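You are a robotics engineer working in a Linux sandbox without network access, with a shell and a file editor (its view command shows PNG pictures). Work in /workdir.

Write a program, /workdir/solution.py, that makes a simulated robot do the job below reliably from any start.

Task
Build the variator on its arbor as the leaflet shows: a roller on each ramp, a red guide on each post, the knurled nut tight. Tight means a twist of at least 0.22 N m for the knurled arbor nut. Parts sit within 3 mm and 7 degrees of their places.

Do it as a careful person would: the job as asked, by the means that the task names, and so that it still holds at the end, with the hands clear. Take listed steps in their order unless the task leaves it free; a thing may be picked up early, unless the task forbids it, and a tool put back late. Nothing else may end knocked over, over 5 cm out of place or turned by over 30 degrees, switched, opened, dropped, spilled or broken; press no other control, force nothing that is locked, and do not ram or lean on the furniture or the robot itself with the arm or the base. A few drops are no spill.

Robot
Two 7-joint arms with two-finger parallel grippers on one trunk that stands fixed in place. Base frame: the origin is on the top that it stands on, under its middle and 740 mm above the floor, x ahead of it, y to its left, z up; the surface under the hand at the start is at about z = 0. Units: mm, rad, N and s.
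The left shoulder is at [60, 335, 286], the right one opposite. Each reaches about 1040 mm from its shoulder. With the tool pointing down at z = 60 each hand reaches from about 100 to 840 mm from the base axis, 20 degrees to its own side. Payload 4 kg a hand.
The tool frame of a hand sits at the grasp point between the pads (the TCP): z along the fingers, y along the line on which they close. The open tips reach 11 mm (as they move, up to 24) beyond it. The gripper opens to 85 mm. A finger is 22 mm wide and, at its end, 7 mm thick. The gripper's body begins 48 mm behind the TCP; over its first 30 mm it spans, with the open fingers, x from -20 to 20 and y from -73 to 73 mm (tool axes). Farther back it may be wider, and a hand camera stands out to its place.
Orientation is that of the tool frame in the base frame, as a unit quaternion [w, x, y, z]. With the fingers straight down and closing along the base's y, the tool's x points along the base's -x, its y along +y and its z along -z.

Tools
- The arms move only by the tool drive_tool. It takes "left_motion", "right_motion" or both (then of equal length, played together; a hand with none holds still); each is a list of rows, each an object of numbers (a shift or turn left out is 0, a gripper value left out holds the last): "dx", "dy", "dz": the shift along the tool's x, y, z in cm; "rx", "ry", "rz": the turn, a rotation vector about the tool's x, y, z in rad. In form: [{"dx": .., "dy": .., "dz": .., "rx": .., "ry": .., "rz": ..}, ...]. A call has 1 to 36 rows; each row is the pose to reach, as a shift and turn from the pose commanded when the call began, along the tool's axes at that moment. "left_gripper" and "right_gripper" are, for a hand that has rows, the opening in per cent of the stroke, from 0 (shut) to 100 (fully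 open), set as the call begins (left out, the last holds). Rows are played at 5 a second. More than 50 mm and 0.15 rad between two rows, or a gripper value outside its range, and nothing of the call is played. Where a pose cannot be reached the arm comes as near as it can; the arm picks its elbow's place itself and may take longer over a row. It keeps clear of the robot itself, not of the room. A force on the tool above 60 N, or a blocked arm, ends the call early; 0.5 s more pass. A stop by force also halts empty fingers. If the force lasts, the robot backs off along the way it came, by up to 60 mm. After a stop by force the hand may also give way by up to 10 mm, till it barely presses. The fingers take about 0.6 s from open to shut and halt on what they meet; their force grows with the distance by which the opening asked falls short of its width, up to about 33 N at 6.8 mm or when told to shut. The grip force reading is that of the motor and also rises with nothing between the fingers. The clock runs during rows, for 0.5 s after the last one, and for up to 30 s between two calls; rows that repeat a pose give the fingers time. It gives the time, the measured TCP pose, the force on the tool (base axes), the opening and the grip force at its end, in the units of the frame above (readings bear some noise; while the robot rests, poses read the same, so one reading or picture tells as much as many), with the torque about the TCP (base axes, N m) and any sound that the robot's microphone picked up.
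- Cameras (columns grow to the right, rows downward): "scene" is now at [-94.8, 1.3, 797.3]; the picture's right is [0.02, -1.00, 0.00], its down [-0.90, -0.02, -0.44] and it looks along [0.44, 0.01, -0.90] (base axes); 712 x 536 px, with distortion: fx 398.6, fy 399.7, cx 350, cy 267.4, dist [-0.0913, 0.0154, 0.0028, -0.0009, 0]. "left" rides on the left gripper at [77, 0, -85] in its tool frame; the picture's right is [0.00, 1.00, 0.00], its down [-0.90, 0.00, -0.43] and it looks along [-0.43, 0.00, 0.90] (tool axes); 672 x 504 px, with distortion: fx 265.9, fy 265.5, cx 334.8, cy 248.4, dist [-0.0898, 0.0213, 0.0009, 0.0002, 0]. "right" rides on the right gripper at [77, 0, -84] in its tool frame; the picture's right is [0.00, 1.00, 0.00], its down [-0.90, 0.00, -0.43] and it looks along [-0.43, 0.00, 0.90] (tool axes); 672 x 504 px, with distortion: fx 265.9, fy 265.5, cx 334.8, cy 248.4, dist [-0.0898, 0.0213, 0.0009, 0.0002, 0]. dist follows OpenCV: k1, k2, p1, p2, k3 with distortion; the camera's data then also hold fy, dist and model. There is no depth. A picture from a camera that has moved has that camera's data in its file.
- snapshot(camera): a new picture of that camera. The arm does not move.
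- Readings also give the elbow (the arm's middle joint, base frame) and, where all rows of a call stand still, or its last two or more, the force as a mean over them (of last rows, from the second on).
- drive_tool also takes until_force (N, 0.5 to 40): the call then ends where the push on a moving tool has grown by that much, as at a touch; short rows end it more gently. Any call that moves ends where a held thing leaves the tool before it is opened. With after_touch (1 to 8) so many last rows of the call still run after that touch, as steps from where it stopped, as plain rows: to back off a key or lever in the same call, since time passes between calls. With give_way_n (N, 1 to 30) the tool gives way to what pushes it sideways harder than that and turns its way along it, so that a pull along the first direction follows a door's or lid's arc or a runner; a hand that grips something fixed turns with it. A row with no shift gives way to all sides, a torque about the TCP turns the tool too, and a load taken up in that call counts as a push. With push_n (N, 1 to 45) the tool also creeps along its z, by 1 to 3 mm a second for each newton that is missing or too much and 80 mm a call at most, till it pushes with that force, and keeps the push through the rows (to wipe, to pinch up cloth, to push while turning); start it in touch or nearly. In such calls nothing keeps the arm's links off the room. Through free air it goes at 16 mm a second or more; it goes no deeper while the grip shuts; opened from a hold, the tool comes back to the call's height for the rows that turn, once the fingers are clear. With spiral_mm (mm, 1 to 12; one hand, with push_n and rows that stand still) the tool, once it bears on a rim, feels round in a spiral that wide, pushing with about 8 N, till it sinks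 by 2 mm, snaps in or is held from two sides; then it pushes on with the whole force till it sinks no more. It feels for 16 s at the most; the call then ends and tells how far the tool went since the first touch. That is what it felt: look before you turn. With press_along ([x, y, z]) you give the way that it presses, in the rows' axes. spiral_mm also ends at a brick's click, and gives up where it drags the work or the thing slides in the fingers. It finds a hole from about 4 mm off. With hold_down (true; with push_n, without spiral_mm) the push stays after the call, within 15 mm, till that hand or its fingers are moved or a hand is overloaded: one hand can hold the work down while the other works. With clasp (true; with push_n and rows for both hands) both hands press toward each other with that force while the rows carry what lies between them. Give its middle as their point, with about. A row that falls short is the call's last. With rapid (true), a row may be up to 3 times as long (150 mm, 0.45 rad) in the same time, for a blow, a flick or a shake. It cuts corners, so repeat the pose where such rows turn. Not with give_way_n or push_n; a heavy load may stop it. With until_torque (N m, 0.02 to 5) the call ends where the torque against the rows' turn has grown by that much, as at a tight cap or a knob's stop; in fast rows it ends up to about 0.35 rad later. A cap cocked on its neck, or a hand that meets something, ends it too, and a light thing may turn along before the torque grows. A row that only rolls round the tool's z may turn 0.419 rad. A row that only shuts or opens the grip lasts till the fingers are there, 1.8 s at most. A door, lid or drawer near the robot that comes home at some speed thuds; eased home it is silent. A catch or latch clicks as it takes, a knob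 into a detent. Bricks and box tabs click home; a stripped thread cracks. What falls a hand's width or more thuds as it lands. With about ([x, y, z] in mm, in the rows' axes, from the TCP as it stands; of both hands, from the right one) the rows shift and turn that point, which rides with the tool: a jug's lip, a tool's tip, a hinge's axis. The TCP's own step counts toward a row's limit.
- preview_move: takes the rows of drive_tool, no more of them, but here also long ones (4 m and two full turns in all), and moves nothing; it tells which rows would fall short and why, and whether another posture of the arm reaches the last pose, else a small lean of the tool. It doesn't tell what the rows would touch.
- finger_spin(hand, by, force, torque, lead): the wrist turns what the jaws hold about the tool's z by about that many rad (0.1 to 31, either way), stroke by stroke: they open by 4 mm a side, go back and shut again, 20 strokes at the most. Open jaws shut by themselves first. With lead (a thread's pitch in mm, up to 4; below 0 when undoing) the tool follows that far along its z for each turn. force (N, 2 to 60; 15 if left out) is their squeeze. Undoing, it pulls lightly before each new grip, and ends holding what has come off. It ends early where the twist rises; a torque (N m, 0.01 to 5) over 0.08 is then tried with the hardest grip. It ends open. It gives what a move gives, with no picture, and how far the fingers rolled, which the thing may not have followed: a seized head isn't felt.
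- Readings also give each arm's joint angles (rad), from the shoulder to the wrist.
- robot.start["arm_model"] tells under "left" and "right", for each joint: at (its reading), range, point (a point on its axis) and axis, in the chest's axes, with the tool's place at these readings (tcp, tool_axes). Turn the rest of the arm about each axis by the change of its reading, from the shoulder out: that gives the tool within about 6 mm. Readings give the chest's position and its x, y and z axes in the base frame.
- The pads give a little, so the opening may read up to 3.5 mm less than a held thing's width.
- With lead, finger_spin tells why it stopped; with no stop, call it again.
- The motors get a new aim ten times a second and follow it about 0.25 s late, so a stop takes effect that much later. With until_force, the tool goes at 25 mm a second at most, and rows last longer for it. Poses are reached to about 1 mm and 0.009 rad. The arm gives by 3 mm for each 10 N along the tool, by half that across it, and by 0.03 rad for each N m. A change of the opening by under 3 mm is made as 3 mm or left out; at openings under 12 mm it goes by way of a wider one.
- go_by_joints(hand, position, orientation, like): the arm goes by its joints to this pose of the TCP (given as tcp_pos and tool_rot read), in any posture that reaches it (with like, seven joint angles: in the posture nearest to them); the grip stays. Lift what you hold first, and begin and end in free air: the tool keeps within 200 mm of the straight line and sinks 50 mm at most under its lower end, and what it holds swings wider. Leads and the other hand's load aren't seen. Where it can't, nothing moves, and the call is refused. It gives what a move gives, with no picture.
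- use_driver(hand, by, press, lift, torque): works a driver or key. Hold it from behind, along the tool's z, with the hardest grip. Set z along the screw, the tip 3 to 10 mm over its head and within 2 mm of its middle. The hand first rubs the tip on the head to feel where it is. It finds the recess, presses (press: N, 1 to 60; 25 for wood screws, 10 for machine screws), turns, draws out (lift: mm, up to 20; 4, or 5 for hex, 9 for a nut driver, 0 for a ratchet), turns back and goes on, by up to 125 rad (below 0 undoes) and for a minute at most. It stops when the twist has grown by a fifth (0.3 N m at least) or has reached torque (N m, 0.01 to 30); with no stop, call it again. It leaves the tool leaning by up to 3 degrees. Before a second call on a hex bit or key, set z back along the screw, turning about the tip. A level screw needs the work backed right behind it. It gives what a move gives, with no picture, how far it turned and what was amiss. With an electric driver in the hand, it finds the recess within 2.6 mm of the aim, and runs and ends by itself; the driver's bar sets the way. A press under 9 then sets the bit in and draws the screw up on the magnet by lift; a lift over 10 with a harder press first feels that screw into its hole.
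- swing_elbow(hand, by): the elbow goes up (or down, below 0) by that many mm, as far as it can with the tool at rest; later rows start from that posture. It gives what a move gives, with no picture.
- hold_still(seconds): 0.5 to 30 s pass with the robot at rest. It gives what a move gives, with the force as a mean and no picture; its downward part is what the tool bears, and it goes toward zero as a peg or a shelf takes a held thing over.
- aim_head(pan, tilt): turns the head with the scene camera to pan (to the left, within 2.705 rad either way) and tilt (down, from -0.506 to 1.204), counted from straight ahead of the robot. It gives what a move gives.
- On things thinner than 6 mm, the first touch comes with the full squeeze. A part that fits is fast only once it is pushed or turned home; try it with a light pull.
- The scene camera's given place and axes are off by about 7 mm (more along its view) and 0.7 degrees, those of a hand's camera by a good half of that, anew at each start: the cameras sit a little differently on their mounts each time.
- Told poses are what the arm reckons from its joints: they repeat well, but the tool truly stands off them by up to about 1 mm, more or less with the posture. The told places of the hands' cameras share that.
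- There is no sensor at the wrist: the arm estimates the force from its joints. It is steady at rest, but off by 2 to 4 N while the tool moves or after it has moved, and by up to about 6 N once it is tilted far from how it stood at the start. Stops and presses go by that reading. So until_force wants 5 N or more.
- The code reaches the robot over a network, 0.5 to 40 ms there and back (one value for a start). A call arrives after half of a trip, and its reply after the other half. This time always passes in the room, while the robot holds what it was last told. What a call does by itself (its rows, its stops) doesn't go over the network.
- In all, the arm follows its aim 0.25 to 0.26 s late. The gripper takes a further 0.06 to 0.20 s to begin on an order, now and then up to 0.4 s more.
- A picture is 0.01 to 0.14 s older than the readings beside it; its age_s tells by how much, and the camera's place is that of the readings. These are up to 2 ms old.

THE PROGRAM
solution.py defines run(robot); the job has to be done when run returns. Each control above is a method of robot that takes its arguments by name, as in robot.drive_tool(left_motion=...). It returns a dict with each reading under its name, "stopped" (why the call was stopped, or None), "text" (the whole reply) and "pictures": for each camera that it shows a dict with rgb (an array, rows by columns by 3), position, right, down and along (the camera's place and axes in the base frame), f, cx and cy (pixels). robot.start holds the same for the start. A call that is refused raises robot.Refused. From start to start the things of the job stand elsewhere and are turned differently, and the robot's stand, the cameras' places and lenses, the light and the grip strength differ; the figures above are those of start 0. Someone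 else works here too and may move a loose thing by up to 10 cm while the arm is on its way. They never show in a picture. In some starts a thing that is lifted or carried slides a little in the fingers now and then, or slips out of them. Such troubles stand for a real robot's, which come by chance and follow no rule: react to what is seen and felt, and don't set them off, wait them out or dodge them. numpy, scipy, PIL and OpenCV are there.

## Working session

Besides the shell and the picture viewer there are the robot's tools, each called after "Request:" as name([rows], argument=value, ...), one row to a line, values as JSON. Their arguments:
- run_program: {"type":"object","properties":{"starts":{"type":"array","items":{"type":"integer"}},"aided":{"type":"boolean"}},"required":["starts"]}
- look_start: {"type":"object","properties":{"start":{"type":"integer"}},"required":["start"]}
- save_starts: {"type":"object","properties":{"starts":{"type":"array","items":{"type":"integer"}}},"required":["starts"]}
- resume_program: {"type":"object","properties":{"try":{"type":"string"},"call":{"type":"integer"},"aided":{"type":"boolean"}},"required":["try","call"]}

Start 0 reads:
time_s: 0.0
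left_tcp_pos: [442.8, 124.1, 314.7]
left_tool_rot: [0.0, 0.0, 1.0, 0.0]
left_force: [0.1, 0.0, 0.0]
left_moment: [0.0, 0.01, 0.0]
left_width: 85.2
left_grasp_force: 0.1
left_joint angles: [0.047, 0.377, -0.651, 1.45, 0.229, 1.393, 2.436]
left_elbow: [211.0, 330.0, 679.1]
right_tcp_pos: [487.4, -240.9, 279.2]
right_tool_rot: [0.0, 0.0, 1.0, 0.0]
right_force: [0.1, -0.3, 0.0]
right_moment: [0.05, 0.03, 0.0]
right_width: 85.2
right_grasp_force: 0.0
right_joint angles: [-0.45, 0.525, -1.042, 1.524, 0.459, 1.356, 2.51]
right_elbow: [242.1, -426.8, 653.2]
chest position: [-0.0, 0.0, 285.9]
chest axes: [[1.0, 0.0, 0.0], [0.0, 1.0, 0.0], [0.0, 0.0, 1.0]]
head pan, tilt: [0.021, 1.121]
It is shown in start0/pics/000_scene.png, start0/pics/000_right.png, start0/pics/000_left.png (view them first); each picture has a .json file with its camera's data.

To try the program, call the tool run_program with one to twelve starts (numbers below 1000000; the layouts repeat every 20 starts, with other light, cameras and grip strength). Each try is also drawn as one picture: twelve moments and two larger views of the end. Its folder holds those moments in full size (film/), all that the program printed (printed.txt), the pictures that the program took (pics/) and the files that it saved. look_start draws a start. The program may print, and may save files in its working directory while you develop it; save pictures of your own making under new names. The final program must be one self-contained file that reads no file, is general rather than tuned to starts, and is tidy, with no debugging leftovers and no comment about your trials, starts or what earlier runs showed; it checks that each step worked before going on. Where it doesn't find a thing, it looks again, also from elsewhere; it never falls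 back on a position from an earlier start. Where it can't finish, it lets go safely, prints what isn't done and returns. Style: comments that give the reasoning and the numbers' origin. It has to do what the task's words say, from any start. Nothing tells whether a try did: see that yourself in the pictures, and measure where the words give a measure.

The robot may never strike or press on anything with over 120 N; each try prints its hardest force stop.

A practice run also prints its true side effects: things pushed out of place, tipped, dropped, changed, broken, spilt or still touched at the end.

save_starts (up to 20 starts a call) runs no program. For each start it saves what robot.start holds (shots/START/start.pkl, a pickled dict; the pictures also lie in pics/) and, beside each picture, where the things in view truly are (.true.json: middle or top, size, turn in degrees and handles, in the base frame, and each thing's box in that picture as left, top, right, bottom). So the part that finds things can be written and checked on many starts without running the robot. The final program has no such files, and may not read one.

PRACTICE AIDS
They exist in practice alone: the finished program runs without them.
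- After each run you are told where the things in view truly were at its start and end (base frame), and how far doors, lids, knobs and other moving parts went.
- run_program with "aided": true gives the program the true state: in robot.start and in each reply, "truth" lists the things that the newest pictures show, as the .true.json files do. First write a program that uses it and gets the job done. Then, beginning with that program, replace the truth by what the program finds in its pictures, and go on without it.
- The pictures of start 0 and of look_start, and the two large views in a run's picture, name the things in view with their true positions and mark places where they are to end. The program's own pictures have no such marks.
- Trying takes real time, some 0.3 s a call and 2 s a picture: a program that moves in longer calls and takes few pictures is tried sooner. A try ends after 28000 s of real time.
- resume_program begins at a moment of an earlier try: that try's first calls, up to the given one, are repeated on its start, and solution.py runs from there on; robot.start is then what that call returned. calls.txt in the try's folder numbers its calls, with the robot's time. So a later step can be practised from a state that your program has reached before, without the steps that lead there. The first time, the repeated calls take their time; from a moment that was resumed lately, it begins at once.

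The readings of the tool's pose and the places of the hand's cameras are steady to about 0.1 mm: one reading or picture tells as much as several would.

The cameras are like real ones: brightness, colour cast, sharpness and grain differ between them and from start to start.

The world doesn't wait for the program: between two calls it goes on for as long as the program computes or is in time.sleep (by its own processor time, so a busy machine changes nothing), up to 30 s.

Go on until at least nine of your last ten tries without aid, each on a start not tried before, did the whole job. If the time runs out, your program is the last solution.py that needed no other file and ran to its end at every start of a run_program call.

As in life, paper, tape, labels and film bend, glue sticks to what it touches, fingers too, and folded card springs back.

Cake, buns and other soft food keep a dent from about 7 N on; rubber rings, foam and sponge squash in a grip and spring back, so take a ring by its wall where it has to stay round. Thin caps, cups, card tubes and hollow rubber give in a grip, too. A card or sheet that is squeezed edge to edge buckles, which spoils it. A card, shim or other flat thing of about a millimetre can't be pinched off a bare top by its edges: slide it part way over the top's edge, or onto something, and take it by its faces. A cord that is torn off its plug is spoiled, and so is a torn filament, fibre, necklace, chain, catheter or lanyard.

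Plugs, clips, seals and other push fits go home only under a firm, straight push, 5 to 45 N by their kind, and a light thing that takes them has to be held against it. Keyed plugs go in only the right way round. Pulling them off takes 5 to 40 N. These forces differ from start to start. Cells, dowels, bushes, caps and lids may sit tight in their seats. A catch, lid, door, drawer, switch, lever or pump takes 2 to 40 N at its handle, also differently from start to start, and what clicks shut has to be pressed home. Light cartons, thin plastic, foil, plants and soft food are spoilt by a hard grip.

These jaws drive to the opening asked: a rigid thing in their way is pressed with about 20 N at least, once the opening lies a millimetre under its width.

```bash
cd /workdir; ls -laR . | head -50; for f in start0/pics/*.json; do echo $f; cat $f; echo; done; nproc; free -g; python3 -c "import cv2, numpy, scipy; print(cv2.__version__, numpy.__version__, scipy.__version__)"; python3 --version
```

```text
.:
total 16
drwxr-xr-x  4 agent agent 4096 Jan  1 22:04 .
drwxr-xr-x 22 root  root  4096 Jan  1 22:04 ..
drwxr-xr-x  2 agent agent 4096 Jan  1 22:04 pics
drwxr-xr-x  3 agent agent 4096 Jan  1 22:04 start0

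./pics:
total 8
drwxr-xr-x 2 agent agent 4096 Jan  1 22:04 .
drwxr-xr-x 4 agent agent 4096 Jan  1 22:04 ..

./start0:
total 12
drwxr-xr-x 3 agent agent 4096 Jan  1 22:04 .
drwxr-xr-x 4 agent agent 4096 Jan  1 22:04 ..
drwxr-xr-x 2 agent agent 4096 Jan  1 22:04 pics

./start0/pics:
total 1480
drwxr-xr-x 2 agent agent   4096 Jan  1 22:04 .
drwxr-xr-x 3 agent agent   4096 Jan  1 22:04 ..
-rw-r--r-- 1 agent agent    269 Jan  1  1970 000_left.json
-rw-r--r-- 1 agent agent 469832 Jan  1  1970 000_left.png
-rw-r--r-- 1 agent agent    273 Jan  1  1970 000_right.json
-rw-r--r-- 1 agent agent 515002 Jan  1  1970 000_right.png
-rw-r--r-- 1 agent agent    272 Jan  1  1970 000_scene.json
-rw-r--r-- 1 agent agent 507849 Jan  1  1970 000_scene.png
start0/pics/000_left.json
{"position": [365.5, 123.1, 399.1], "right": [0.0007, 1.0, -0.0015], "down": [0.9023, 0.0001, 0.431], "along": [0.431, -0.0017, -0.9023], "f": 265.9, "cx": 334.8, "cy": 248.4, "fy": 265.5, "dist": [-0.0898, 0.0213, 0.0009, 0.0002, 0], "model": "radial", "age_s": 0.023}
start0/pics/000_right.json
{"position": [410.2, -241.0, 363.9], "right": [0.0015, 1.0, -0.0013], "down": [0.9021, -0.0008, 0.4314], "along": [0.4314, -0.0017, -0.9021], "f": 265.9, "cx": 334.8, "cy": 248.4, "fy": 265.5, "dist": [-0.0898, 0.0213, 0.0009, 0.0002, 0], "model": "radial", "age_s": 0.028}
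start0/pics/000_scene.json
{"position": [-94.8, 1.3, 797.3], "right": [0.0201, -0.9998, 0.0], "down": [-0.9001, -0.0181, -0.4353], "along": [0.4352, 0.0088, -0.9003], "f": 398.6, "cx": 350.0, "cy": 267.4, "fy": 399.7, "dist": [-0.0913, 0.0154, 0.0028, -0.0009, 0], "model": "radial", "age_s": 0.035}
2
               total        used        free      shared  buff/cache   available
Mem:               3           0           3           0           0           3
Swap:              0           0           0
4.12.0 2.3.5 1.16.1
Python 3.13.15
```

View /workdir/start0/pics/000_scene.png

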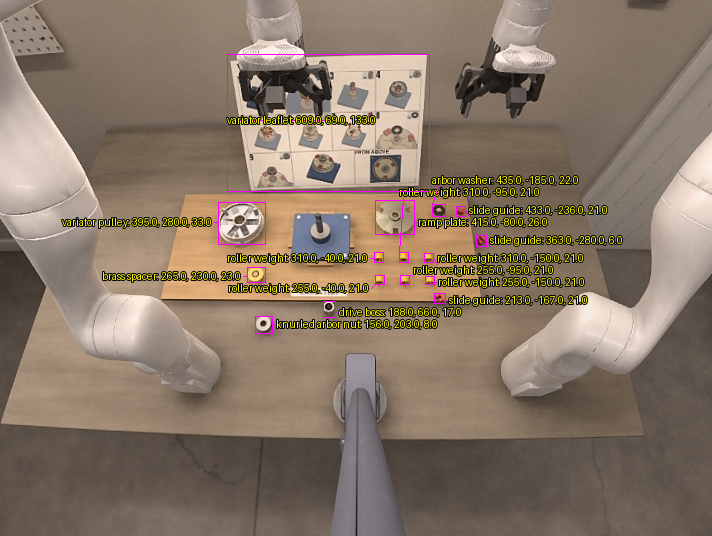

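View /workdir/start0/pics/000_right.png

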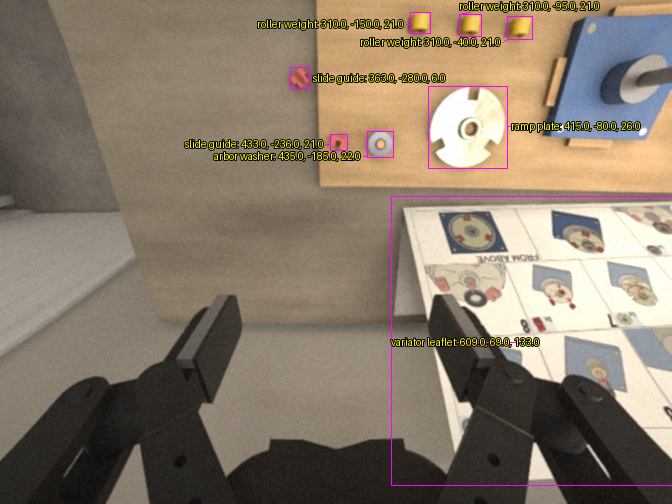

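View /workdir/start0/pics/000_left.png

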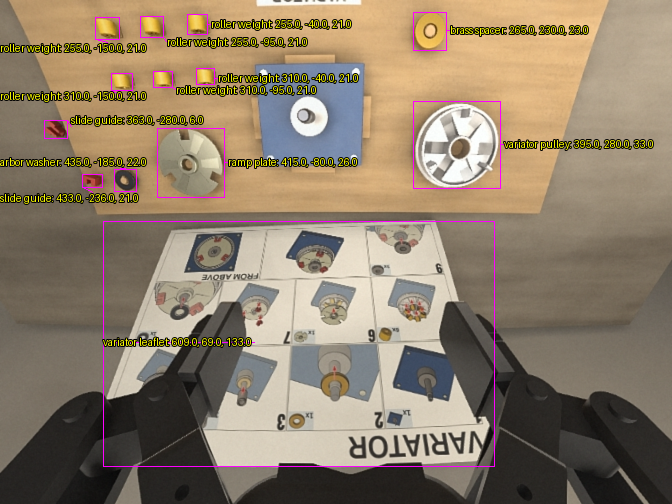

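Request:
save_starts(starts=[0,1,2,3,4,5,6,7,8,9,10,11,12,13,14,15,16,17,18,19])

```text
shots/0: start.pkl, pics/000_scene.true.json, pics/000_right.true.json, pics/000_left.true.json
shots/1: start.pkl, pics/000_scene.true.json, pics/000_right.true.json, pics/000_left.true.json
shots/2: start.pkl, pics/000_scene.true.json, pics/000_right.true.json, pics/000_left.true.json
shots/3: start.pkl, pics/000_scene.true.json, pics/000_right.true.json, pics/000_left.true.json
shots/4: start.pkl, pics/000_scene.true.json, pics/000_right.true.json, pics/000_left.true.json
shots/5: start.pkl, pics/000_scene.true.json, pics/000_right.true.json, pics/000_left.true.json
shots/6: start.pkl, pics/000_scene.true.json, pics/000_right.true.json, pics/000_left.true.json
shots/7: start.pkl, pics/000_scene.true.json, pics/000_right.true.json, pics/000_left.true.json
shots/8: start.pkl, pics/000_scene.true.json, pics/000_right.true.json, pics/000_left.true.json
shots/9: start.pkl, pics/000_scene.true.json, pics/000_right.true.json, pics/000_left.true.json
shots/10: start.pkl, pics/000_scene.true.json, pics/000_right.true.json, pics/000_left.true.json
shots/11: start.pkl, pics/000_scene.true.json, pics/000_right.true.json, pics/000_left.true.json
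shots/12: start.pkl, pics/000_scene.true.json, pics/000_right.true.json, pics/000_left.true.json
shots/13: start.pkl, pics/000_scene.true.json, pics/000_right.true.json, pics/000_left.true.json
shots/14: start.pkl, pics/000_scene.true.json, pics/000_right.true.json, pics/000_left.true.json
shots/15: start.pkl, pics/000_scene.true.json, pics/000_right.true.json, pics/000_left.true.json
shots/16: start.pkl, pics/000_scene.true.json, pics/000_right.true.json, pics/000_left.true.json
shots/17: start.pkl, pics/000_scene.true.json, pics/000_right.true.json, pics/000_left.true.json
shots/18: start.pkl, pics/000_scene.true.json, pics/000_right.true.json, pics/000_left.true.json
shots/19: start.pkl, pics/000_scene.true.json, pics/000_right.true.json, pics/000_left.true.json
```

```bash
cd /workdir; ls -R shots/0; cat shots/0/pics/000_scene.true.json; echo; python3 -c "
import pickle
d=pickle.load(open('shots/0/start.pkl','rb'))
for k,v in d.items():
    if k=='pictures':
        for c,p in v.items(): print(c,{kk:(vv if kk!='rgb' else vv.shape) for kk,vv in p.items()})
    else: print(k,repr(v))
"
```

```text
shots/0:
pics
start.pkl

shots/0/pics:
000_left.json
000_left.png
000_left.true.json
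000_right.json
000_right.png
000_right.true.json
000_scene.json
000_scene.png
000_scene.true.json
{"time_s": 0.0, "things": [{"name": "brass spacer", "centre": [265.0, 230.0, 23.0], "size": [36.0, 36.0, 5.0], "yaw": -90.0, "tilt": 0, "foot_top_z": [20.0, 25.0], "box": [247, 267, 265, 282]}, {"name": "drive boss", "centre": [188.0, 66.0, 17.0], "size": [24.0, 24.0, 33.0], "yaw": 124.0, "tilt": 0, "foot_top_z": [0.0, 33.0], "box": [323, 301, 335, 317]}, {"name": "variator pulley", "centre": [395.0, 280.0, 33.0], "size": [108.0, 106.0, 41.0], "yaw": -90.0, "tilt": 0, "foot_top_z": [12.0, 53.0], "box": [218, 202, 265, 244]}, {"name": "roller weight", "centre": [255.0, -40.0, 21.0], "size": [18.0, 18.0, 14.0], "yaw": -90.0, "tilt": 90, "foot_top_z": [12.0, 30.0], "box": [375, 275, 384, 284]}, {"name": "roller weight", "centre": [255.0, -95.0, 21.0], "size": [18.0, 18.0, 14.0], "yaw": -90.0, "tilt": 90, "foot_top_z": [12.0, 30.0], "box": [400, 275, 409, 284]}, {"name": "roller weight", "centre": [255.0, -150.0, 21.0], "size": [18.0, 18.0, 14.0], "yaw": -90.0, "tilt": 90, "foot_top_z": [12.0, 30.0], "box": [425, 276, 434, 284]}, {"name": "roller weight", "centre": [310.0, -40.0, 21.0], "size": [18.0, 18.0, 14.0], "yaw": -90.0, "tilt": 90, "foot_top_z": [12.0, 30.0], "box": [374, 252, 383, 262]}, {"name": "roller weight", "centre": [310.0, -95.0, 21.0], "size": [18.0, 18.0, 14.0], "yaw": -90.0, "tilt": 90, "foot_top_z": [12.0, 30.0], "box": [399, 252, 408, 262]}, {"name": "roller weight", "centre": [310.0, -150.0, 21.0], "size": [18.0, 18.0, 14.0], "yaw": -90.0, "tilt": 90, "foot_top_z": [12.0, 30.0], "box": [424, 253, 433, 262]}, {"name": "ramp plate", "centre": [415.0, -80.0, 26.0], "size": [91.0, 90.0, 12.0], "yaw": -90.0, "tilt": 0, "foot_top_z": [20.0, 32.0], "box": [375, 200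, 414, 234]}, {"name": "slide guide", "centre": [213.0, -167.0, 21.0], "size": [12.0, 18.0, 17.0], "yaw": 121.0, "tilt": 0, "foot_top_z": [12.0, 29.0], "box": [434, 293, 445, 303]}, {"name": "slide guide", "centre": [363.0, -280.0, 6.0], "size": [12.0, 18.0, 17.0], "yaw": -138.0, "tilt": 90, "foot_top_z": [0.0, 12.0], "box": [476, 235, 486, 246]}, {"name": "slide guide", "centre": [433.0, -236.0, 21.0], "size": [12.0, 18.0, 17.0], "yaw": -19.0, "tilt": 0, "foot_top_z": [12.0, 29.0], "box": [456, 206, 465, 216]}, {"name": "arbor washer", "centre": [435.0, -185.0, 22.0], "size": [30.0, 30.0, 3.0], "yaw": -90.0, "tilt": 0, "foot_top_z": [20.0, 23.0], "box": [432, 204, 445, 216]}, {"name": "knurled arbor nut", "centre": [156.0, 203.0, 8.0], "size": [34.0, 34.0, 15.0], "yaw": 162.0, "tilt": 0, "foot_top_z": [0.0, 15.0], "box": [255, 316, 272, 333]}, {"name": "variator leaflet", "centre": [609.0, 69.0, 133.0], "size": [420.0, 193.0, 265.0], "yaw": -88.0, "tilt": 0, "foot_top_z": [0.0, 265.0], "box": [227, 54, 429, 191]}]}
stopped None
text 'time_s: 0.0\nleft_tcp_pos: [442.8, 124.1, 314.7]\nleft_tool_rot: [0.0, 0.0, 1.0, 0.0]\nleft_force: [0.1, 0.0, 0.0]\nleft_moment: [0.0, 0.01, 0.0]\nleft_width: 85.2\nleft_grasp_force: 0.1\nleft_joint angles: [0.047, 0.377, -0.651, 1.45, 0.229, 1.393, 2.436]\nleft_elbow: [211.0, 330.0, 679.1]\nright_tcp_pos: [487.4, -240.9, 279.2]\nright_tool_rot: [0.0, 0.0, 1.0, 0.0]\nright_force: [0.1, -0.3, 0.0]\nright_moment: [0.05, 0.03, 0.0]\nright_width: 85.2\nright_grasp_force: 0.0\nright_joint angles: [-0.45, 0.525, -1.042, 1.524, 0.459, 1.356, 2.51]\nright_elbow: [242.1, -426.8, 653.2]\nchest position: [-0.0, 0.0, 285.9]\nchest axes: [[1.0, 0.0, 0.0], [0.0, 1.0, 0.0], [0.0, 0.0, 1.0]]\nhead pan, tilt: [0.021, 1.121]'
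time_s 0.0
left_tcp_pos [442.8, 124.1, 314.7]
left_tool_rot [0.0, 0.0, 1.0, 0.0]
left_force [0.1, 0.0, 0.0]
left_moment [0.0, 0.01, 0.0]
left_width 85.2
left_grasp_force 0.1
left_joint angles [0.047, 0.377, -0.651, 1.45, 0.229, 1.393, 2.436]
left_elbow [211.0, 330.0, 679.1]
right_tcp_pos [487.4, -240.9, 279.2]
right_tool_rot [0.0, 0.0, 1.0, 0.0]
right_force [0.1, -0.3, 0.0]
right_moment [0.05, 0.03, 0.0]
right_width 85.2
right_grasp_force 0.0
right_joint angles [-0.45, 0.525, -1.042, 1.524, 0.459, 1.356, 2.51]
right_elbow [242.1, -426.8, 653.2]
chest position [-0.0, 0.0, 285.9]
chest axes [[1.0, 0.0, 0.0], [0.0, 1.0, 0.0], [0.0, 0.0, 1.0]]
head pan, tilt [0.021, 1.121]
scene {'position': array([-94.8,   1.3, 797.3]), 'right': array([ 0.0201, -0.9998,  0.    ]), 'down': array([-0.9001, -0.0181, -0.4353]), 'along': array([ 0.4352,  0.0088, -0.9003]), 'f': 398.6, 'cx': 350.0, 'cy': 267.4, 'fy': 399.7, 'dist': array([-0.0913,  0.0154,  0.0028, -0.0009,  0.    ]), 'model': 'radial', 'age_s': 0.035, 'rgb': (536, 712, 3)}
right {'position': array([ 410.2, -241. ,  363.9]), 'right': array([ 0.0015,  1.    , -0.0013]), 'down': array([ 9.021e-01, -8.000e-04,  4.314e-01]), 'along': array([ 0.4314, -0.0017, -0.9021]), 'f': 265.9, 'cx': 334.8, 'cy': 248.4, 'fy': 265.5, 'dist': array([-0.0898,  0.0213,  0.0009,  0.0002,  0.    ]), 'model': 'radial', 'age_s': 0.028, 'rgb': (504, 672, 3)}
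left {'position': array([365.5, 123.1, 399.1]), 'right': array([ 7.0e-04,  1.0e+00, -1.5e-03]), 'down': array([9.023e-01, 1.000e-04, 4.310e-01]), 'along': array([ 0.431 , -0.0017, -0.9023]), 'f': 265.9, 'cx': 334.8, 'cy': 248.4, 'fy': 265.5, 'dist': array([-0.0898,  0.0213,  0.0009,  0.0002,  0.    ]), 'model': 'radial', 'age_s': 0.023, 'rgb': (504, 672, 3)}
arm_model {'left': {'at': [0.0466, 0.37629, -0.65153, 1.44985, 0.22811, 1.3919, 2.43665], 'range': [[-3.05433, 3.05433], [-2.19911, 2.19911], [-3.05433, 3.05433], [0.03491, 2.53073], [-3.05433, 3.05433], [-2.04204, 2.04204], [-3.05433, 3.05433]], 'point': [[60.0, 330.0, -128.3], [60.3, 335.4, 0.0], [137.8, 338.1, 195.7], [211.1, 329.6, 392.8], [363.6, 191.9, 357.1], [442.9, 124.2, 338.3], [442.8, 124.0, 170.9]], 'axis': [[0.0, 0.0, -1.0], [0.0465, 0.9989, 0.0], [0.367, -0.0171, 0.9301], [0.6003, 0.7681, -0.2228], [0.7497, -0.6375, -0.1778], [0.6478, 0.7618, -0.0002], [-0.0001, -0.0002, -1.0]], 'slides': [False, False, False, False, False, False, False], 'tcp': [442.7, 124.0, 28.8], 'tool_axes': [[-1.0, -0.0002, 0.0001], [-0.0002, 1.0, -0.0002], [-0.0001, -0.0002, -1.0]]}, 'right': {'at': [-0.44995, 0.52569, -1.04179, 1.5235, 0.45972, 1.35664, 2.50996], 'range': [[-3.05433, 3.05433], [-2.19911, 2.19911], [-3.05433, 3.05433], [0.03491, 2.53073], [-3.05433, 3.05433], [-2.04204, 2.04204], [-3.05433, 3.05433]], 'point': [[60.0, -330.0, -128.3], [57.7, -334.8, 0.0], [150.0, -386.5, 182.0], [242.1, -427.5, 366.7], [403.7, -302.3, 325.3], [487.2, -241.1, 302.8], [487.2, -241.0, 135.4]], 'axis': [[0.0, 0.0, 1.0], [0.4349, 0.9005, 0.0], [-0.4519, 0.2183, -0.865], [-0.4529, 0.7792, 0.4332], [-0.7891, -0.5765, 0.2121], [-0.59, 0.8074, -0.0004], [-0.0006, 0.0001, 1.0]], 'slides': [False, False, False, False, False, False, False],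 'tcp': [487.3, -241.0, -6.7], 'tool_axes': [[-1.0, 0.0006, -0.0006], [0.0006, 1.0, -0.0001], [0.0006, -0.0001, -1.0]]}}
```

```bash
cd /workdir; python3 -c "
import json
for s in range(20):
    d=json.load(open(f'shots/{s}/pics/000_scene.true.json'))
    print('--',s)
    for t in d['things']:
        print('  ',t['name'][:16].ljust(16),t['centre'],t['size'],t['yaw'],t['tilt'],t['foot_top_z'],{k:v for k,v in t.items() if k not in ('name','centre','size','yaw','tilt','foot_top_z','box')} or '')
" > truths.txt; head -120 truths.txt
python3 -c "
from PIL import Image
for k in range(4):
    W=Image.new('RGB',(712*2,536*3))
    for i in range(5):
        W.paste(Image.open(f'shots/{k*5+i}/pics/000_scene.png'),((i%2)*712,(i//2)*536))
    W.save(f'pics/m{k}.png')
"
```

```text
-- 0
   brass spacer     [265.0, 230.0, 23.0] [36.0, 36.0, 5.0] -90.0 0 [20.0, 25.0] 
   drive boss       [188.0, 66.0, 17.0] [24.0, 24.0, 33.0] 124.0 0 [0.0, 33.0] 
   variator pulley  [395.0, 280.0, 33.0] [108.0, 106.0, 41.0] -90.0 0 [12.0, 53.0] 
   roller weight    [255.0, -40.0, 21.0] [18.0, 18.0, 14.0] -90.0 90 [12.0, 30.0] 
   roller weight    [255.0, -95.0, 21.0] [18.0, 18.0, 14.0] -90.0 90 [12.0, 30.0] 
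   roller weight    [255.0, -150.0, 21.0] [18.0, 18.0, 14.0] -90.0 90 [12.0, 30.0] 
   roller weight    [310.0, -40.0, 21.0] [18.0, 18.0, 14.0] -90.0 90 [12.0, 30.0] 
   roller weight    [310.0, -95.0, 21.0] [18.0, 18.0, 14.0] -90.0 90 [12.0, 30.0] 
   roller weight    [310.0, -150.0, 21.0] [18.0, 18.0, 14.0] -90.0 90 [12.0, 30.0] 
   ramp plate       [415.0, -80.0, 26.0] [91.0, 90.0, 12.0] -90.0 0 [20.0, 32.0] 
   slide guide      [213.0, -167.0, 21.0] [12.0, 18.0, 17.0] 121.0 0 [12.0, 29.0] 
   slide guide      [363.0, -280.0, 6.0] [12.0, 18.0, 17.0] -138.0 90 [0.0, 12.0] 
   slide guide      [433.0, -236.0, 21.0] [12.0, 18.0, 17.0] -19.0 0 [12.0, 29.0] 
   arbor washer     [435.0, -185.0, 22.0] [30.0, 30.0, 3.0] -90.0 0 [20.0, 23.0] 
   knurled arbor nu [156.0, 203.0, 8.0] [34.0, 34.0, 15.0] 162.0 0 [0.0, 15.0] 
   variator leaflet [609.0, 69.0, 133.0] [420.0, 193.0, 265.0] -88.0 0 [0.0, 265.0] 
-- 1
   brass spacer     [265.0, 230.0, 23.0] [36.0, 36.0, 5.0] -90.0 0 [20.0, 25.0] 
   drive boss       [192.0, 7.0, 17.0] [24.0, 24.0, 33.0] -36.0 0 [0.0, 33.0] 
   variator pulley  [395.0, 280.0, 33.0] [108.0, 106.0, 41.0] -90.0 0 [12.0, 53.0] 
   roller weight    [255.0, -40.0, 21.0] [18.0, 18.0, 14.0] -90.0 90 [12.0, 30.0] 
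   roller weight    [255.0, -95.0, 21.0] [18.0, 18.0, 14.0] -90.0 90 [12.0, 30.0] 
   roller weight    [255.0, -150.0, 21.0] [18.0, 18.0, 14.0] -90.0 90 [12.0, 30.0] 
   roller weight    [310.0, -40.0, 21.0] [18.0, 18.0, 14.0] -90.0 90 [12.0, 30.0] 
   roller weight    [310.0, -95.0, 21.0] [18.0, 18.0, 14.0] -90.0 90 [12.0, 30.0] 
   roller weight    [310.0, -150.0, 21.0] [18.0, 18.0, 14.0] -90.0 90 [12.0, 30.0] 
   ramp plate       [415.0, -80.0, 26.0] [91.0, 90.0, 12.0] -90.0 0 [20.0, 32.0] 
   slide guide      [164.0, -210.0, 9.0] [12.0, 18.0, 17.0] 81.0 0 [0.0, 17.0] 
   slide guide      [380.0, -185.0, 21.0] [12.0, 18.0, 17.0] -80.0 0 [12.0, 29.0] 
   slide guide      [329.0, -244.0, 21.0] [12.0, 18.0, 17.0] 124.0 0 [12.0, 29.0] 
   arbor washer     [435.0, -185.0, 22.0] [30.0, 30.0, 3.0] -90.0 0 [20.0, 23.0] 
   knurled arbor nu [165.0, 311.0, 8.0] [34.0, 34.0, 15.0] 173.0 0 [0.0, 15.0] 
   variator leaflet [614.0, 101.0, 133.0] [420.0, 193.0, 265.0] -89.0 0 [0.0, 265.0] 
-- 2
   brass spacer     [265.0, 280.0, 23.0] [36.0, 36.0, 5.0] -90.0 0 [20.0, 25.0] 
   drive boss       [179.0, 144.0, 12.0] [24.0, 24.0, 33.0] 86.0 90 [-2.0, 26.0] 
   variator pulley  [395.0, 330.0, 33.0] [108.0, 106.0, 41.0] -90.0 0 [12.0, 53.0] 
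   roller weight    [255.0, 10.0, 21.0] [18.0, 18.0, 14.0] -90.0 90 [12.0, 30.0] 
   roller weight    [255.0, -45.0, 21.0] [18.0, 18.0, 14.0] -90.0 90 [12.0, 30.0] 
   roller weight    [255.0, -100.0, 21.0] [18.0, 18.0, 14.0] -90.0 90 [12.0, 30.0] 
   roller weight    [310.0, 10.0, 21.0] [18.0, 18.0, 14.0] -90.0 90 [12.0, 30.0] 
   roller weight    [310.0, -45.0, 21.0] [18.0, 18.0, 14.0] -90.0 90 [12.0, 30.0] 
   roller weight    [310.0, -100.0, 21.0] [18.0, 18.0, 14.0] -90.0 90 [12.0, 30.0] 
   ramp plate       [415.0, -30.0, 26.0] [91.0, 90.0, 12.0] -90.0 0 [20.0, 32.0] 
   slide guide      [283.0, -197.0, 21.0] [12.0, 18.0, 17.0] -130.0 0 [12.0, 29.0] 
   slide guide      [341.0, -197.0, 21.0] [12.0, 18.0, 17.0] 125.0 0 [12.0, 29.0] 
   slide guide      [489.0, -135.0, 21.0] [12.0, 18.0, 17.0] 136.0 0 [12.0, 29.0] 
   arbor washer     [435.0, -135.0, 22.0] [30.0, 30.0, 3.0] -90.0 0 [20.0, 23.0] 
   knurled arbor nu [199.0, 415.0, 14.0] [34.0, 34.0, 15.0] 25.0 37 [-5.0, 32.0] 
   variator leaflet [613.0, 101.0, 133.0] [420.0, 193.0, 265.0] -91.0 0 [0.0, 265.0] 
-- 3
   brass spacer     [265.0, 230.0, 23.0] [36.0, 36.0, 5.0] -90.0 0 [20.0, 25.0] 
   drive boss       [238.0, 180.0, 29.0] [24.0, 24.0, 33.0] 121.0 0 [12.0, 45.0] 
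   variator pulley  [356.0, 227.0, 33.0] [108.0, 106.0, 41.0] -90.0 0 [12.0, 53.0] 
   roller weight    [255.0, -40.0, 21.0] [18.0, 18.0, 14.0] -90.0 90 [12.0, 30.0] 
   roller weight    [255.0, -95.0, 21.0] [18.0, 18.0, 14.0] -90.0 90 [12.0, 30.0] 
   roller weight    [255.0, -150.0, 21.0] [18.0, 18.0, 14.0] -90.0 90 [12.0, 30.0] 
   roller weight    [310.0, -40.0, 21.0] [18.0, 18.0, 14.0] -90.0 90 [12.0, 30.0] 
   roller weight    [310.0, -95.0, 21.0] [18.0, 18.0, 14.0] -90.0 90 [12.0, 30.0] 
   roller weight    [310.0, -150.0, 21.0] [18.0, 18.0, 14.0] -90.0 90 [12.0, 30.0] 
   ramp plate       [415.0, -80.0, 26.0] [91.0, 90.0, 12.0] -90.0 0 [20.0, 32.0] 
   slide guide      [185.0, 103.0, 9.0] [12.0, 18.0, 17.0] 47.0 0 [0.0, 17.0] 
   slide guide      [453.0, -226.0, 21.0] [12.0, 18.0, 17.0] -85.0 0 [12.0, 29.0] 
   slide guide      [472.0, -274.0, 9.0] [12.0, 18.0, 17.0] 5.0 0 [0.0, 17.0] 
   arbor washer     [435.0, -185.0, 22.0] [30.0, 30.0, 3.0] -90.0 0 [20.0, 23.0] 
   knurled arbor nu [286.0, 417.0, 20.0] [34.0, 34.0, 15.0] 100.0 0 [12.0, 27.0] 
   variator leaflet [610.0, 133.0, 133.0] [420.0, 193.0, 265.0] -89.0 0 [0.0, 265.0] 
-- 4
   brass spacer     [265.0, 230.0, 23.0] [36.0, 36.0, 5.0] -90.0 0 [20.0, 25.0] 
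   drive boss       [177.0, 141.0, 12.0] [24.0, 24.0, 33.0] -90.0 90 [-2.0, 26.0] 
   variator pulley  [395.0, 280.0, 33.0] [108.0, 106.0, 41.0] -90.0 0 [12.0, 53.0] 
   roller weight    [255.0, -40.0, 21.0] [18.0, 18.0, 14.0] -90.0 90 [12.0, 30.0] 
   roller weight    [255.0, -95.0, 21.0] [18.0, 18.0, 14.0] -90.0 90 [12.0, 30.0] 
   roller weight    [255.0, -150.0, 21.0] [18.0, 18.0, 14.0] -90.0 90 [12.0, 30.0] 
   roller weight    [310.0, -40.0, 21.0] [18.0, 18.0, 14.0] -90.0 90 [12.0, 30.0] 
   roller weight    [310.0, -95.0, 21.0] [18.0, 18.0, 14.0] -90.0 90 [12.0, 30.0] 
   roller weight    [310.0, -150.0, 21.0] [18.0, 18.0, 14.0] -90.0 90 [12.0, 30.0] 
   ramp plate       [415.0, -80.0, 26.0] [91.0, 90.0, 12.0] -90.0 0 [20.0, 32.0] 
   slide guide      [176.0, -204.0, 6.0] [12.0, 18.0, 17.0] -146.0 90 [0.0, 12.0] 
   slide guide      [338.0, -181.0, 21.0] [12.0, 18.0, 17.0] 78.0 0 [12.0, 29.0] 
   slide guide      [397.0, -200.0, 21.0] [12.0, 18.0, 17.0] -77.0 0 [12.0, 29.0] 
   arbor washer     [435.0, -185.0, 22.0] [30.0, 30.0, 3.0] -90.0 0 [20.0, 23.0] 
   knurled arbor nu [264.0, 290.0, 20.0] [34.0, 34.0, 15.0] -71.0 0 [12.0, 27.0] 
   variator arbor   [360.0, 90.0, 63.0] [130.0, 120.0, 102.0] -90.0 0 [12.0, 114.0] 
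-- 5
   brass spacer     [265.0, 230.0, 23.0] [36.0, 36.0, 5.0] -90.0 0 [20.0, 25.0] 
   drive boss       [237.0, 335.0, 29.0] [24.0, 24.0, 33.0] 71.0 0 [12.0, 45.0] 
   variator pulley  [395.0, 280.0, 33.0] [108.0, 106.0, 41.0] -90.0 0 [12.0, 53.0] 
   roller weight    [255.0, -40.0, 21.0] [18.0, 18.0, 14.0] -90.0 90 [12.0, 30.0] 
   roller weight    [255.0, -95.0, 21.0] [18.0, 18.0, 14.0] -90.0 90 [12.0, 30.0] 
   roller weight    [255.0, -150.0, 21.0] [18.0, 18.0, 14.0] -90.0 90 [12.0, 30.0] 
   roller weight    [310.0, -40.0, 21.0] [18.0, 18.0, 14.0] -90.0 90 [12.0, 30.0] 
   roller weight    [310.0, -95.0, 21.0] [18.0, 18.0, 14.0] -90.0 90 [12.0, 30.0] 
   roller weight    [310.0, -150.0, 21.0] [18.0, 18.0, 14.0] -90.0 90 [12.0, 30.0] 
   ramp plate       [415.0, -80.0, 26.0] [91.0, 90.0, 12.0] -90.0 0 [20.0, 32.0] 
   slide guide      [195.0, -266.0, 9.0] [12.0, 18.0, 17.0] 120.0 0 [0.0, 17.0] 
   slide guide      [362.0, -272.0, 9.0] [12.0, 18.0, 17.0] -89.0 90 [0.0, 18.0] 
   slide guide      [296.0, -243.0, 21.0] [12.0, 18.0, 17.0] -34.0 0 [12.0, 29.0] 
   arbor washer     [435.0, -185.0, 22.0] [30.0, 30.0, 3.0] -90.0 0 [20.0, 23.0] 
   knurled arbor nu [192.0, 225.0, 8.0] [34.0, 34.0, 15.0] -58.0 0 [0.0, 15.0] 
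   variator leaflet [619.0, 121.0, 133.0] [420.0, 193.0, 265.0] -91.0 0 [0.0, 265.0] 
-- 6
   brass spacer     [265.0, 230.0, 23.0] [36.0, 36.0, 5.0] -90.0 0 [20.0, 25.0] 
   drive boss       [271.0, 38.0, 29.0] [24.0, 24.0, 33.0] -147.0 0 [12.0, 45.0] 
   variator pulley  [395.0, 280.0, 33.0] [108.0, 106.0, 41.0] -90.0 0 [12.0, 53.0] 
   roller weight    [255.0, -40.0, 21.0] [18.0, 18.0, 14.0] -90.0 90 [12.0, 30.0] 
   roller weight    [255.0, -95.0, 21.0] [18.0, 18.0, 14.0] -90.0 90 [12.0, 30.0] 
   roller weight    [255.0, -150.0, 21.0] [18.0, 18.0, 14.0] -90.0 90 [12.0, 30.0] 
   roller weight    [310.0, -40.0, 21.0] [18.0, 18.0, 14.0] -90.0 90 [12.0, 30.0] 
   roller weight    [310.0, -95.0, 21.0] [18.0, 18.0, 14.0] -90.0 90 [12.0, 30.0] 
   roller weight    [310.0, -150.0, 21.0] [18.0, 18.0, 14.0] -90.0 90 [12.0, 30.0] 
   ramp plate       [415.0, -80.0, 26.0] [91.0, 90.0, 12.0] -90.0 0 [20.0, 32.0] 
   slide guide      [223.0, -272.0, 9.0] [12.0, 18.0, 17.0] 111.0 0 [0.0, 17.0] 
   slide guide      [337.0, -183.0, 21.0] [12.0, 18.0, 17.0] -56.0 0 [12.0, 29.0] 
   slide guide      [382.0, -279.0, 9.0] [12.0, 18.0, 17.0] -177.0 0 [0.0, 17.0] 
   arbor washer     [435.0, -185.0, 22.0] [30.0, 30.0, 3.0] -90.0 0 [20.0, 23.0] 
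   knurled arbor nu [243.0, 390.0, 20.0] [34.0, 34.0, 15.0] -109.0 0 [12.0, 27.0] 
   variator leaflet [600.0, 90.0, 133.0] [420.0, 193.0, 265.0] -90.0 0 [0.0, 265.0] 
-- 7
```

View /workdir/pics/m0.png

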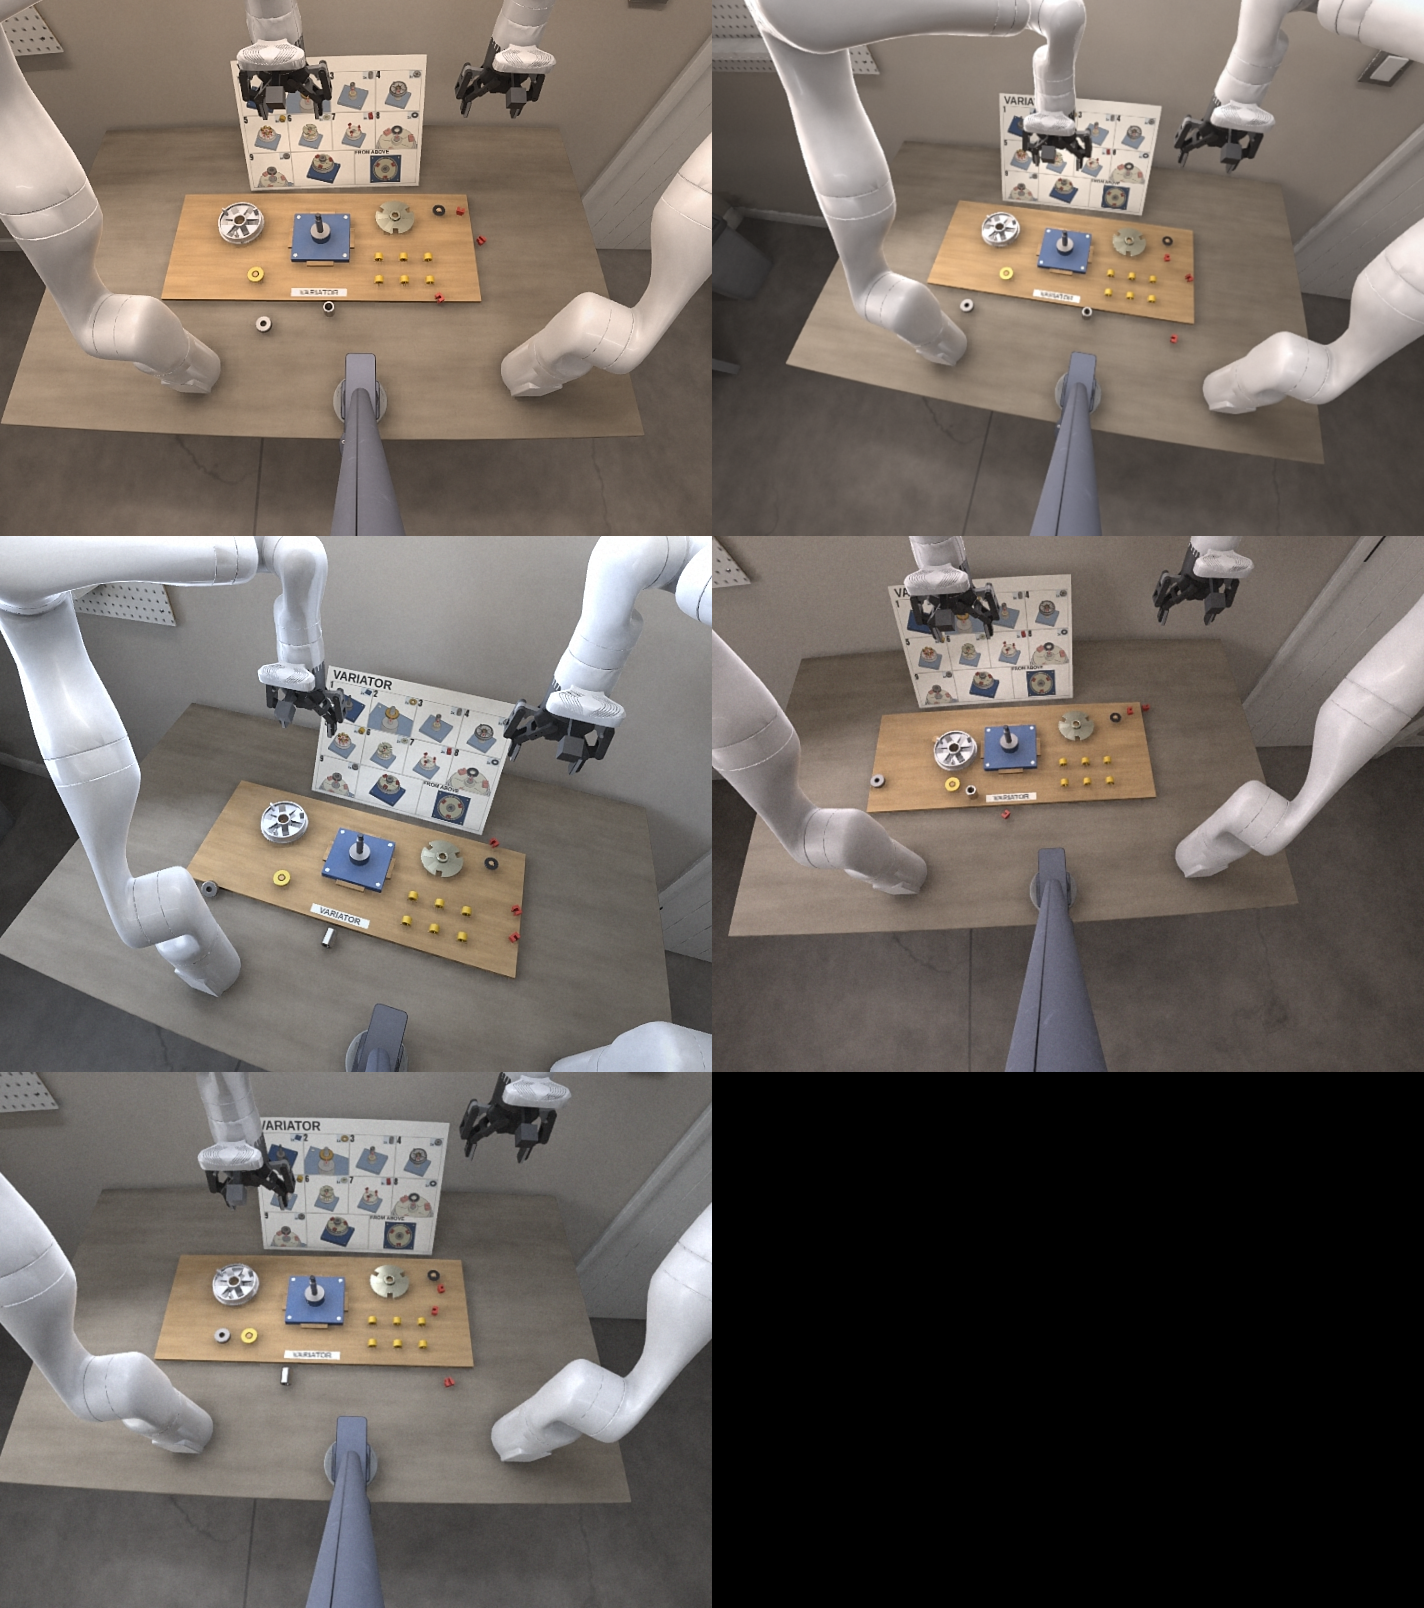

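```bash
cd /workdir; python3 -c "
import json,collections
rows=collections.defaultdict(list)
for s in range(20):
    seen={}
    for c in ('scene','left','right'):
        d=json.load(open(f'shots/{s}/pics/000_{c}.true.json'))
        for t in d['things']:
            seen[(t['name'],tuple(t['centre']))]=t
    byn=collections.defaultdict(list)
    for (n,c),t in seen.items():
        byn[n].append(t)
    for n,ts in byn.items():
        rows[n].append((s,ts))
for n,l in rows.items():
    print('==',n,l[0][1][0]['size'])
    for s,ts in l:
        if n=='roller weight':
            print(s,' '.join(f\"{int(t['centre'][0])},{int(t['centre'][1])}\"+('' if (t['yaw'],t['tilt'],t['centre'][2])==(-90,90,21) else f\"(z{t['centre'][2]} y{t['yaw']} t{t['tilt']})\") for t in ts))
        else:
            print(s,' | '.join(f\"{int(t['centre'][0])},{int(t['centre'][1])},{int(t['centre'][2])} y{int(t['yaw'])} t{t['tilt']}\" for t in ts))
"
```

```text
== brass spacer [36.0, 36.0, 5.0]
0 265,230,23 y-90 t0
1 265,230,23 y-90 t0
2 265,280,23 y-90 t0
3 265,230,23 y-90 t0
4 265,230,23 y-90 t0
5 265,230,23 y-90 t0
6 265,230,23 y-90 t0
7 215,180,23 y-90 t0
8 265,230,23 y-90 t0
9 215,230,23 y-90 t0
10 265,230,23 y-90 t0
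11 265,230,23 y-90 t0
12 215,180,23 y-90 t0
13 215,230,23 y-90 t0
14 265,280,23 y-90 t0
15 265,280,23 y-90 t0
16 265,180,23 y-90 t0
17 265,230,23 y-90 t0
18 265,230,23 y-90 t0
19 265,230,23 y-90 t0
== drive boss [24.0, 24.0, 33.0]
0 188,66,17 y124 t0
1 192,7,17 y-36 t0
2 179,144,12 y86 t90
3 238,180,29 y121 t0
4 177,141,12 y-90 t90
5 237,335,29 y71 t0
6 271,38,29 y-147 t0
7 216,129,29 y54 t0
8 251,346,29 y38 t0
9 128,295,12 y-91 t90
10 214,210,29 y36 t0
11 162,-4,17 y-79 t0
12 170,372,29 y-89 t0
13 114,112,17 y123 t0
14 223,229,29 y106 t0
15 212,227,29 y94 t0
16 240,115,29 y-136 t0
17 164,114,17 y-46 t0
18 240,90,29 y-53 t0
19 191,140,17 y93 t0
== variator pulley [108.0, 106.0, 41.0]
0 395,280,33 y-90 t0
1 395,280,33 y-90 t0
2 395,330,33 y-90 t0
3 356,227,33 y-90 t0
4 395,280,33 y-90 t0
5 395,280,33 y-90 t0
6 395,280,33 y-90 t0
7 345,230,33 y-90 t0
8 395,280,33 y-90 t0
9 345,280,33 y-90 t0
10 395,280,33 y-90 t0
11 395,280,33 y-90 t0
12 345,230,33 y-90 t0
13 345,280,33 y-90 t0
14 395,330,33 y-90 t0
15 395,330,33 y-90 t0
16 395,230,33 y-90 t0
17 395,280,33 y-90 t0
18 395,280,33 y-90 t0
19 395,280,33 y-90 t0
== roller weight [18.0, 18.0, 14.0]
0 255,-40 255,-95 255,-150 310,-40 310,-95 310,-150
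1 255,-40 255,-95 255,-150 310,-40 310,-95 310,-150
2 255,10 255,-45 255,-100 310,10 310,-45 310,-100
3 255,-40 255,-95 255,-150 310,-40 310,-95 310,-150
4 255,-40 255,-95 255,-150 310,-40 310,-95 310,-150
5 255,-40 255,-95 255,-150 310,-40 310,-95 310,-150
6 255,-40 255,-95 255,-150 310,-40 310,-95 310,-150
7 205,-90 205,-145 205,-200 260,-90 260,-145 260,-200
8 255,-40 255,-95 255,-150 310,-40 310,-95 310,-150
9 205,-40 205,-95 205,-150 260,-40 260,-95 260,-150
10 255,-40 255,-95 255,-150 310,-40 310,-95 310,-150
11 255,-40 255,-95 255,-150 310,-40 310,-95 310,-150
12 205,-90 205,-145 205,-200 260,-90 260,-145 260,-200
13 205,-40 205,-95 205,-150 260,-40 260,-95 260,-150
14 255,10 255,-45 255,-100 310,10 310,-45 310,-100
15 255,10 255,-45 255,-100 310,10 310,-45 310,-100
16 255,-90 255,-145 255,-200 310,-90 310,-145 310,-200
17 255,-40 255,-95 255,-150 310,-40 310,-95 310,-150
18 255,-40 255,-95 255,-150 310,-40 310,-95 310,-150
19 255,-40 255,-95 255,-150 310,-40 310,-95 310,-150
== ramp plate [91.0, 90.0, 12.0]
0 415,-80,26 y-90 t0
1 415,-80,26 y-90 t0
2 415,-30,26 y-90 t0
3 415,-80,26 y-90 t0
4 415,-80,26 y-90 t0
5 415,-80,26 y-90 t0
6 415,-80,26 y-90 t0
7 365,-130,26 y-90 t0
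8 415,-80,26 y-90 t0
9 365,-80,26 y-90 t0
10 415,-80,26 y-90 t0
11 415,-80,26 y-90 t0
12 365,-130,26 y-90 t0
13 365,-80,26 y-90 t0
14 415,-30,26 y-90 t0
15 415,-30,26 y-90 t0
16 415,-130,26 y-90 t0
17 415,-80,26 y-90 t0
18 415,-80,26 y-90 t0
19 415,-80,26 y-90 t0
== slide guide [12.0, 18.0, 17.0]
0 213,-167,21 y121 t0 | 363,-280,6 y-138 t90 | 433,-236,21 y-19 t0
1 164,-210,9 y81 t0 | 380,-185,21 y-80 t0 | 329,-244,21 y124 t0
2 283,-197,21 y-130 t0 | 341,-197,21 y125 t0 | 489,-135,21 y136 t0
3 185,103,9 y47 t0 | 453,-226,21 y-85 t0 | 472,-274,9 y5 t0
4 176,-204,6 y-146 t90 | 338,-181,21 y78 t0 | 397,-200,21 y-77 t0
5 195,-266,9 y120 t0 | 362,-272,9 y-89 t90 | 296,-243,21 y-34 t0
6 223,-272,9 y111 t0 | 337,-183,21 y-56 t0 | 382,-279,9 y-177 t0
7 142,-290,9 y-102 t0 | 341,-297,21 y-20 t0 | 467,-226,9 y80 t90
8 257,0,21 y75 t0 | 373,-170,21 y65 t0 | 441,-241,21 y61 t0
9 175,-8,21 y-81 t0 | 288,-278,9 y92 t0 | 337,-175,21 y-151 t0
10 181,14,9 y-38 t0 | 299,0,21 y-143 t0 | 537,-217,6 y31 t90
11 199,-144,8 y91 t66 | 488,-237,21 y117 t0 | 376,-277,9 y30 t0
12 137,-272,9 y48 t180 | 426,-259,21 y107 t0 | 447,-229,9 y178 t90
13 118,-45,9 y-36 t0 | 252,-274,9 y110 t0 | 402,-236,21 y149 t0
14 234,58,21 y-58 t0 | 504,-94,9 y172 t0 | 392,-119,21 y33 t0
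15 213,-6,21 y-144 t0 | 485,-220,9 y83 t0 | 473,-116,21 y142 t0
16 192,-219,9 y61 t90 | 351,-302,21 y159 t0 | 474,-223,21 y162 t0
17 189,-215,9 y-52 t0 | 387,-178,21 y166 t0 | 475,-212,21 y140 t0
18 196,-223,9 y-18 t0 | 440,-233,21 y171 t0 | 487,-190,21 y111 t0
19 284,-279,9 y-113 t0 | 367,-172,21 y177 t0 | 360,-250,21 y-23 t0
== arbor washer [30.0, 30.0, 3.0]
0 435,-185,22 y-90 t0
1 435,-185,22 y-90 t0
2 435,-135,22 y-90 t0
3 435,-185,22 y-90 t0
4 435,-185,22 y-90 t0
5 435,-185,22 y-90 t0
6 435,-185,22 y-90 t0
7 385,-235,22 y-90 t0
8 435,-185,22 y-90 t0
9 385,-185,22 y-90 t0
10 435,-185,22 y-90 t0
11 435,-185,22 y-90 t0
12 385,-235,22 y-90 t0
13 385,-185,22 y-90 t0
14 435,-135,22 y-90 t0
15 435,-135,22 y-90 t0
16 435,-235,22 y-90 t0
17 435,-185,22 y-90 t0
18 435,-185,22 y-90 t0
19 435,-185,22 y-90 t0
== knurled arbor nut [34.0, 34.0, 15.0]
0 156,203,8 y162 t0
1 165,311,8 y173 t0
2 199,415,14 y25 t37
3 286,417,20 y100 t0
4 264,290,20 y-71 t0
5 192,225,8 y-58 t0
6 243,390,20 y-109 t0
7 173,305,20 y-3 t0
8 184,221,8 y154 t0
9 137,338,8 y-175 t0
10 179,351,8 y13 t0
11 176,239,8 y-127 t0
12 150,168,14 y13 t38
13 172,146,20 y-60 t0
14 245,168,20 y35 t0
15 281,469,20 y113 t0
16 175,228,8 y-47 t0
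17 200,165,14 y176 t36
18 222,393,20 y58 t0
19 189,382,8 y129 t0
== variator leaflet [420.0, 193.0, 265.0]
0 609,69,133 y-88 t0
1 614,101,133 y-89 t0
2 613,101,133 y-91 t0
3 610,133,133 y-89 t0
5 619,121,133 y-91 t0
6 600,90,133 y-90 t0
7 563,67,133 y-92 t0
8 600,90,133 y-90 t0
9 563,144,133 y-90 t0
10 609,95,133 y-90 t0
11 603,110,133 y-90 t0
12 553,98,133 y-90 t0
13 554,33,133 y-90 t0
14 609,180,133 y-92 t0
15 605,145,133 y-91 t0
17 608,79,133 y-90 t0
18 618,47,133 y-91 t0
19 617,80,133 y-91 t0
== variator arbor [130.0, 120.0, 102.0]
4 360,90,63 y-90 t0
16 360,40,63 y-90 t0
```

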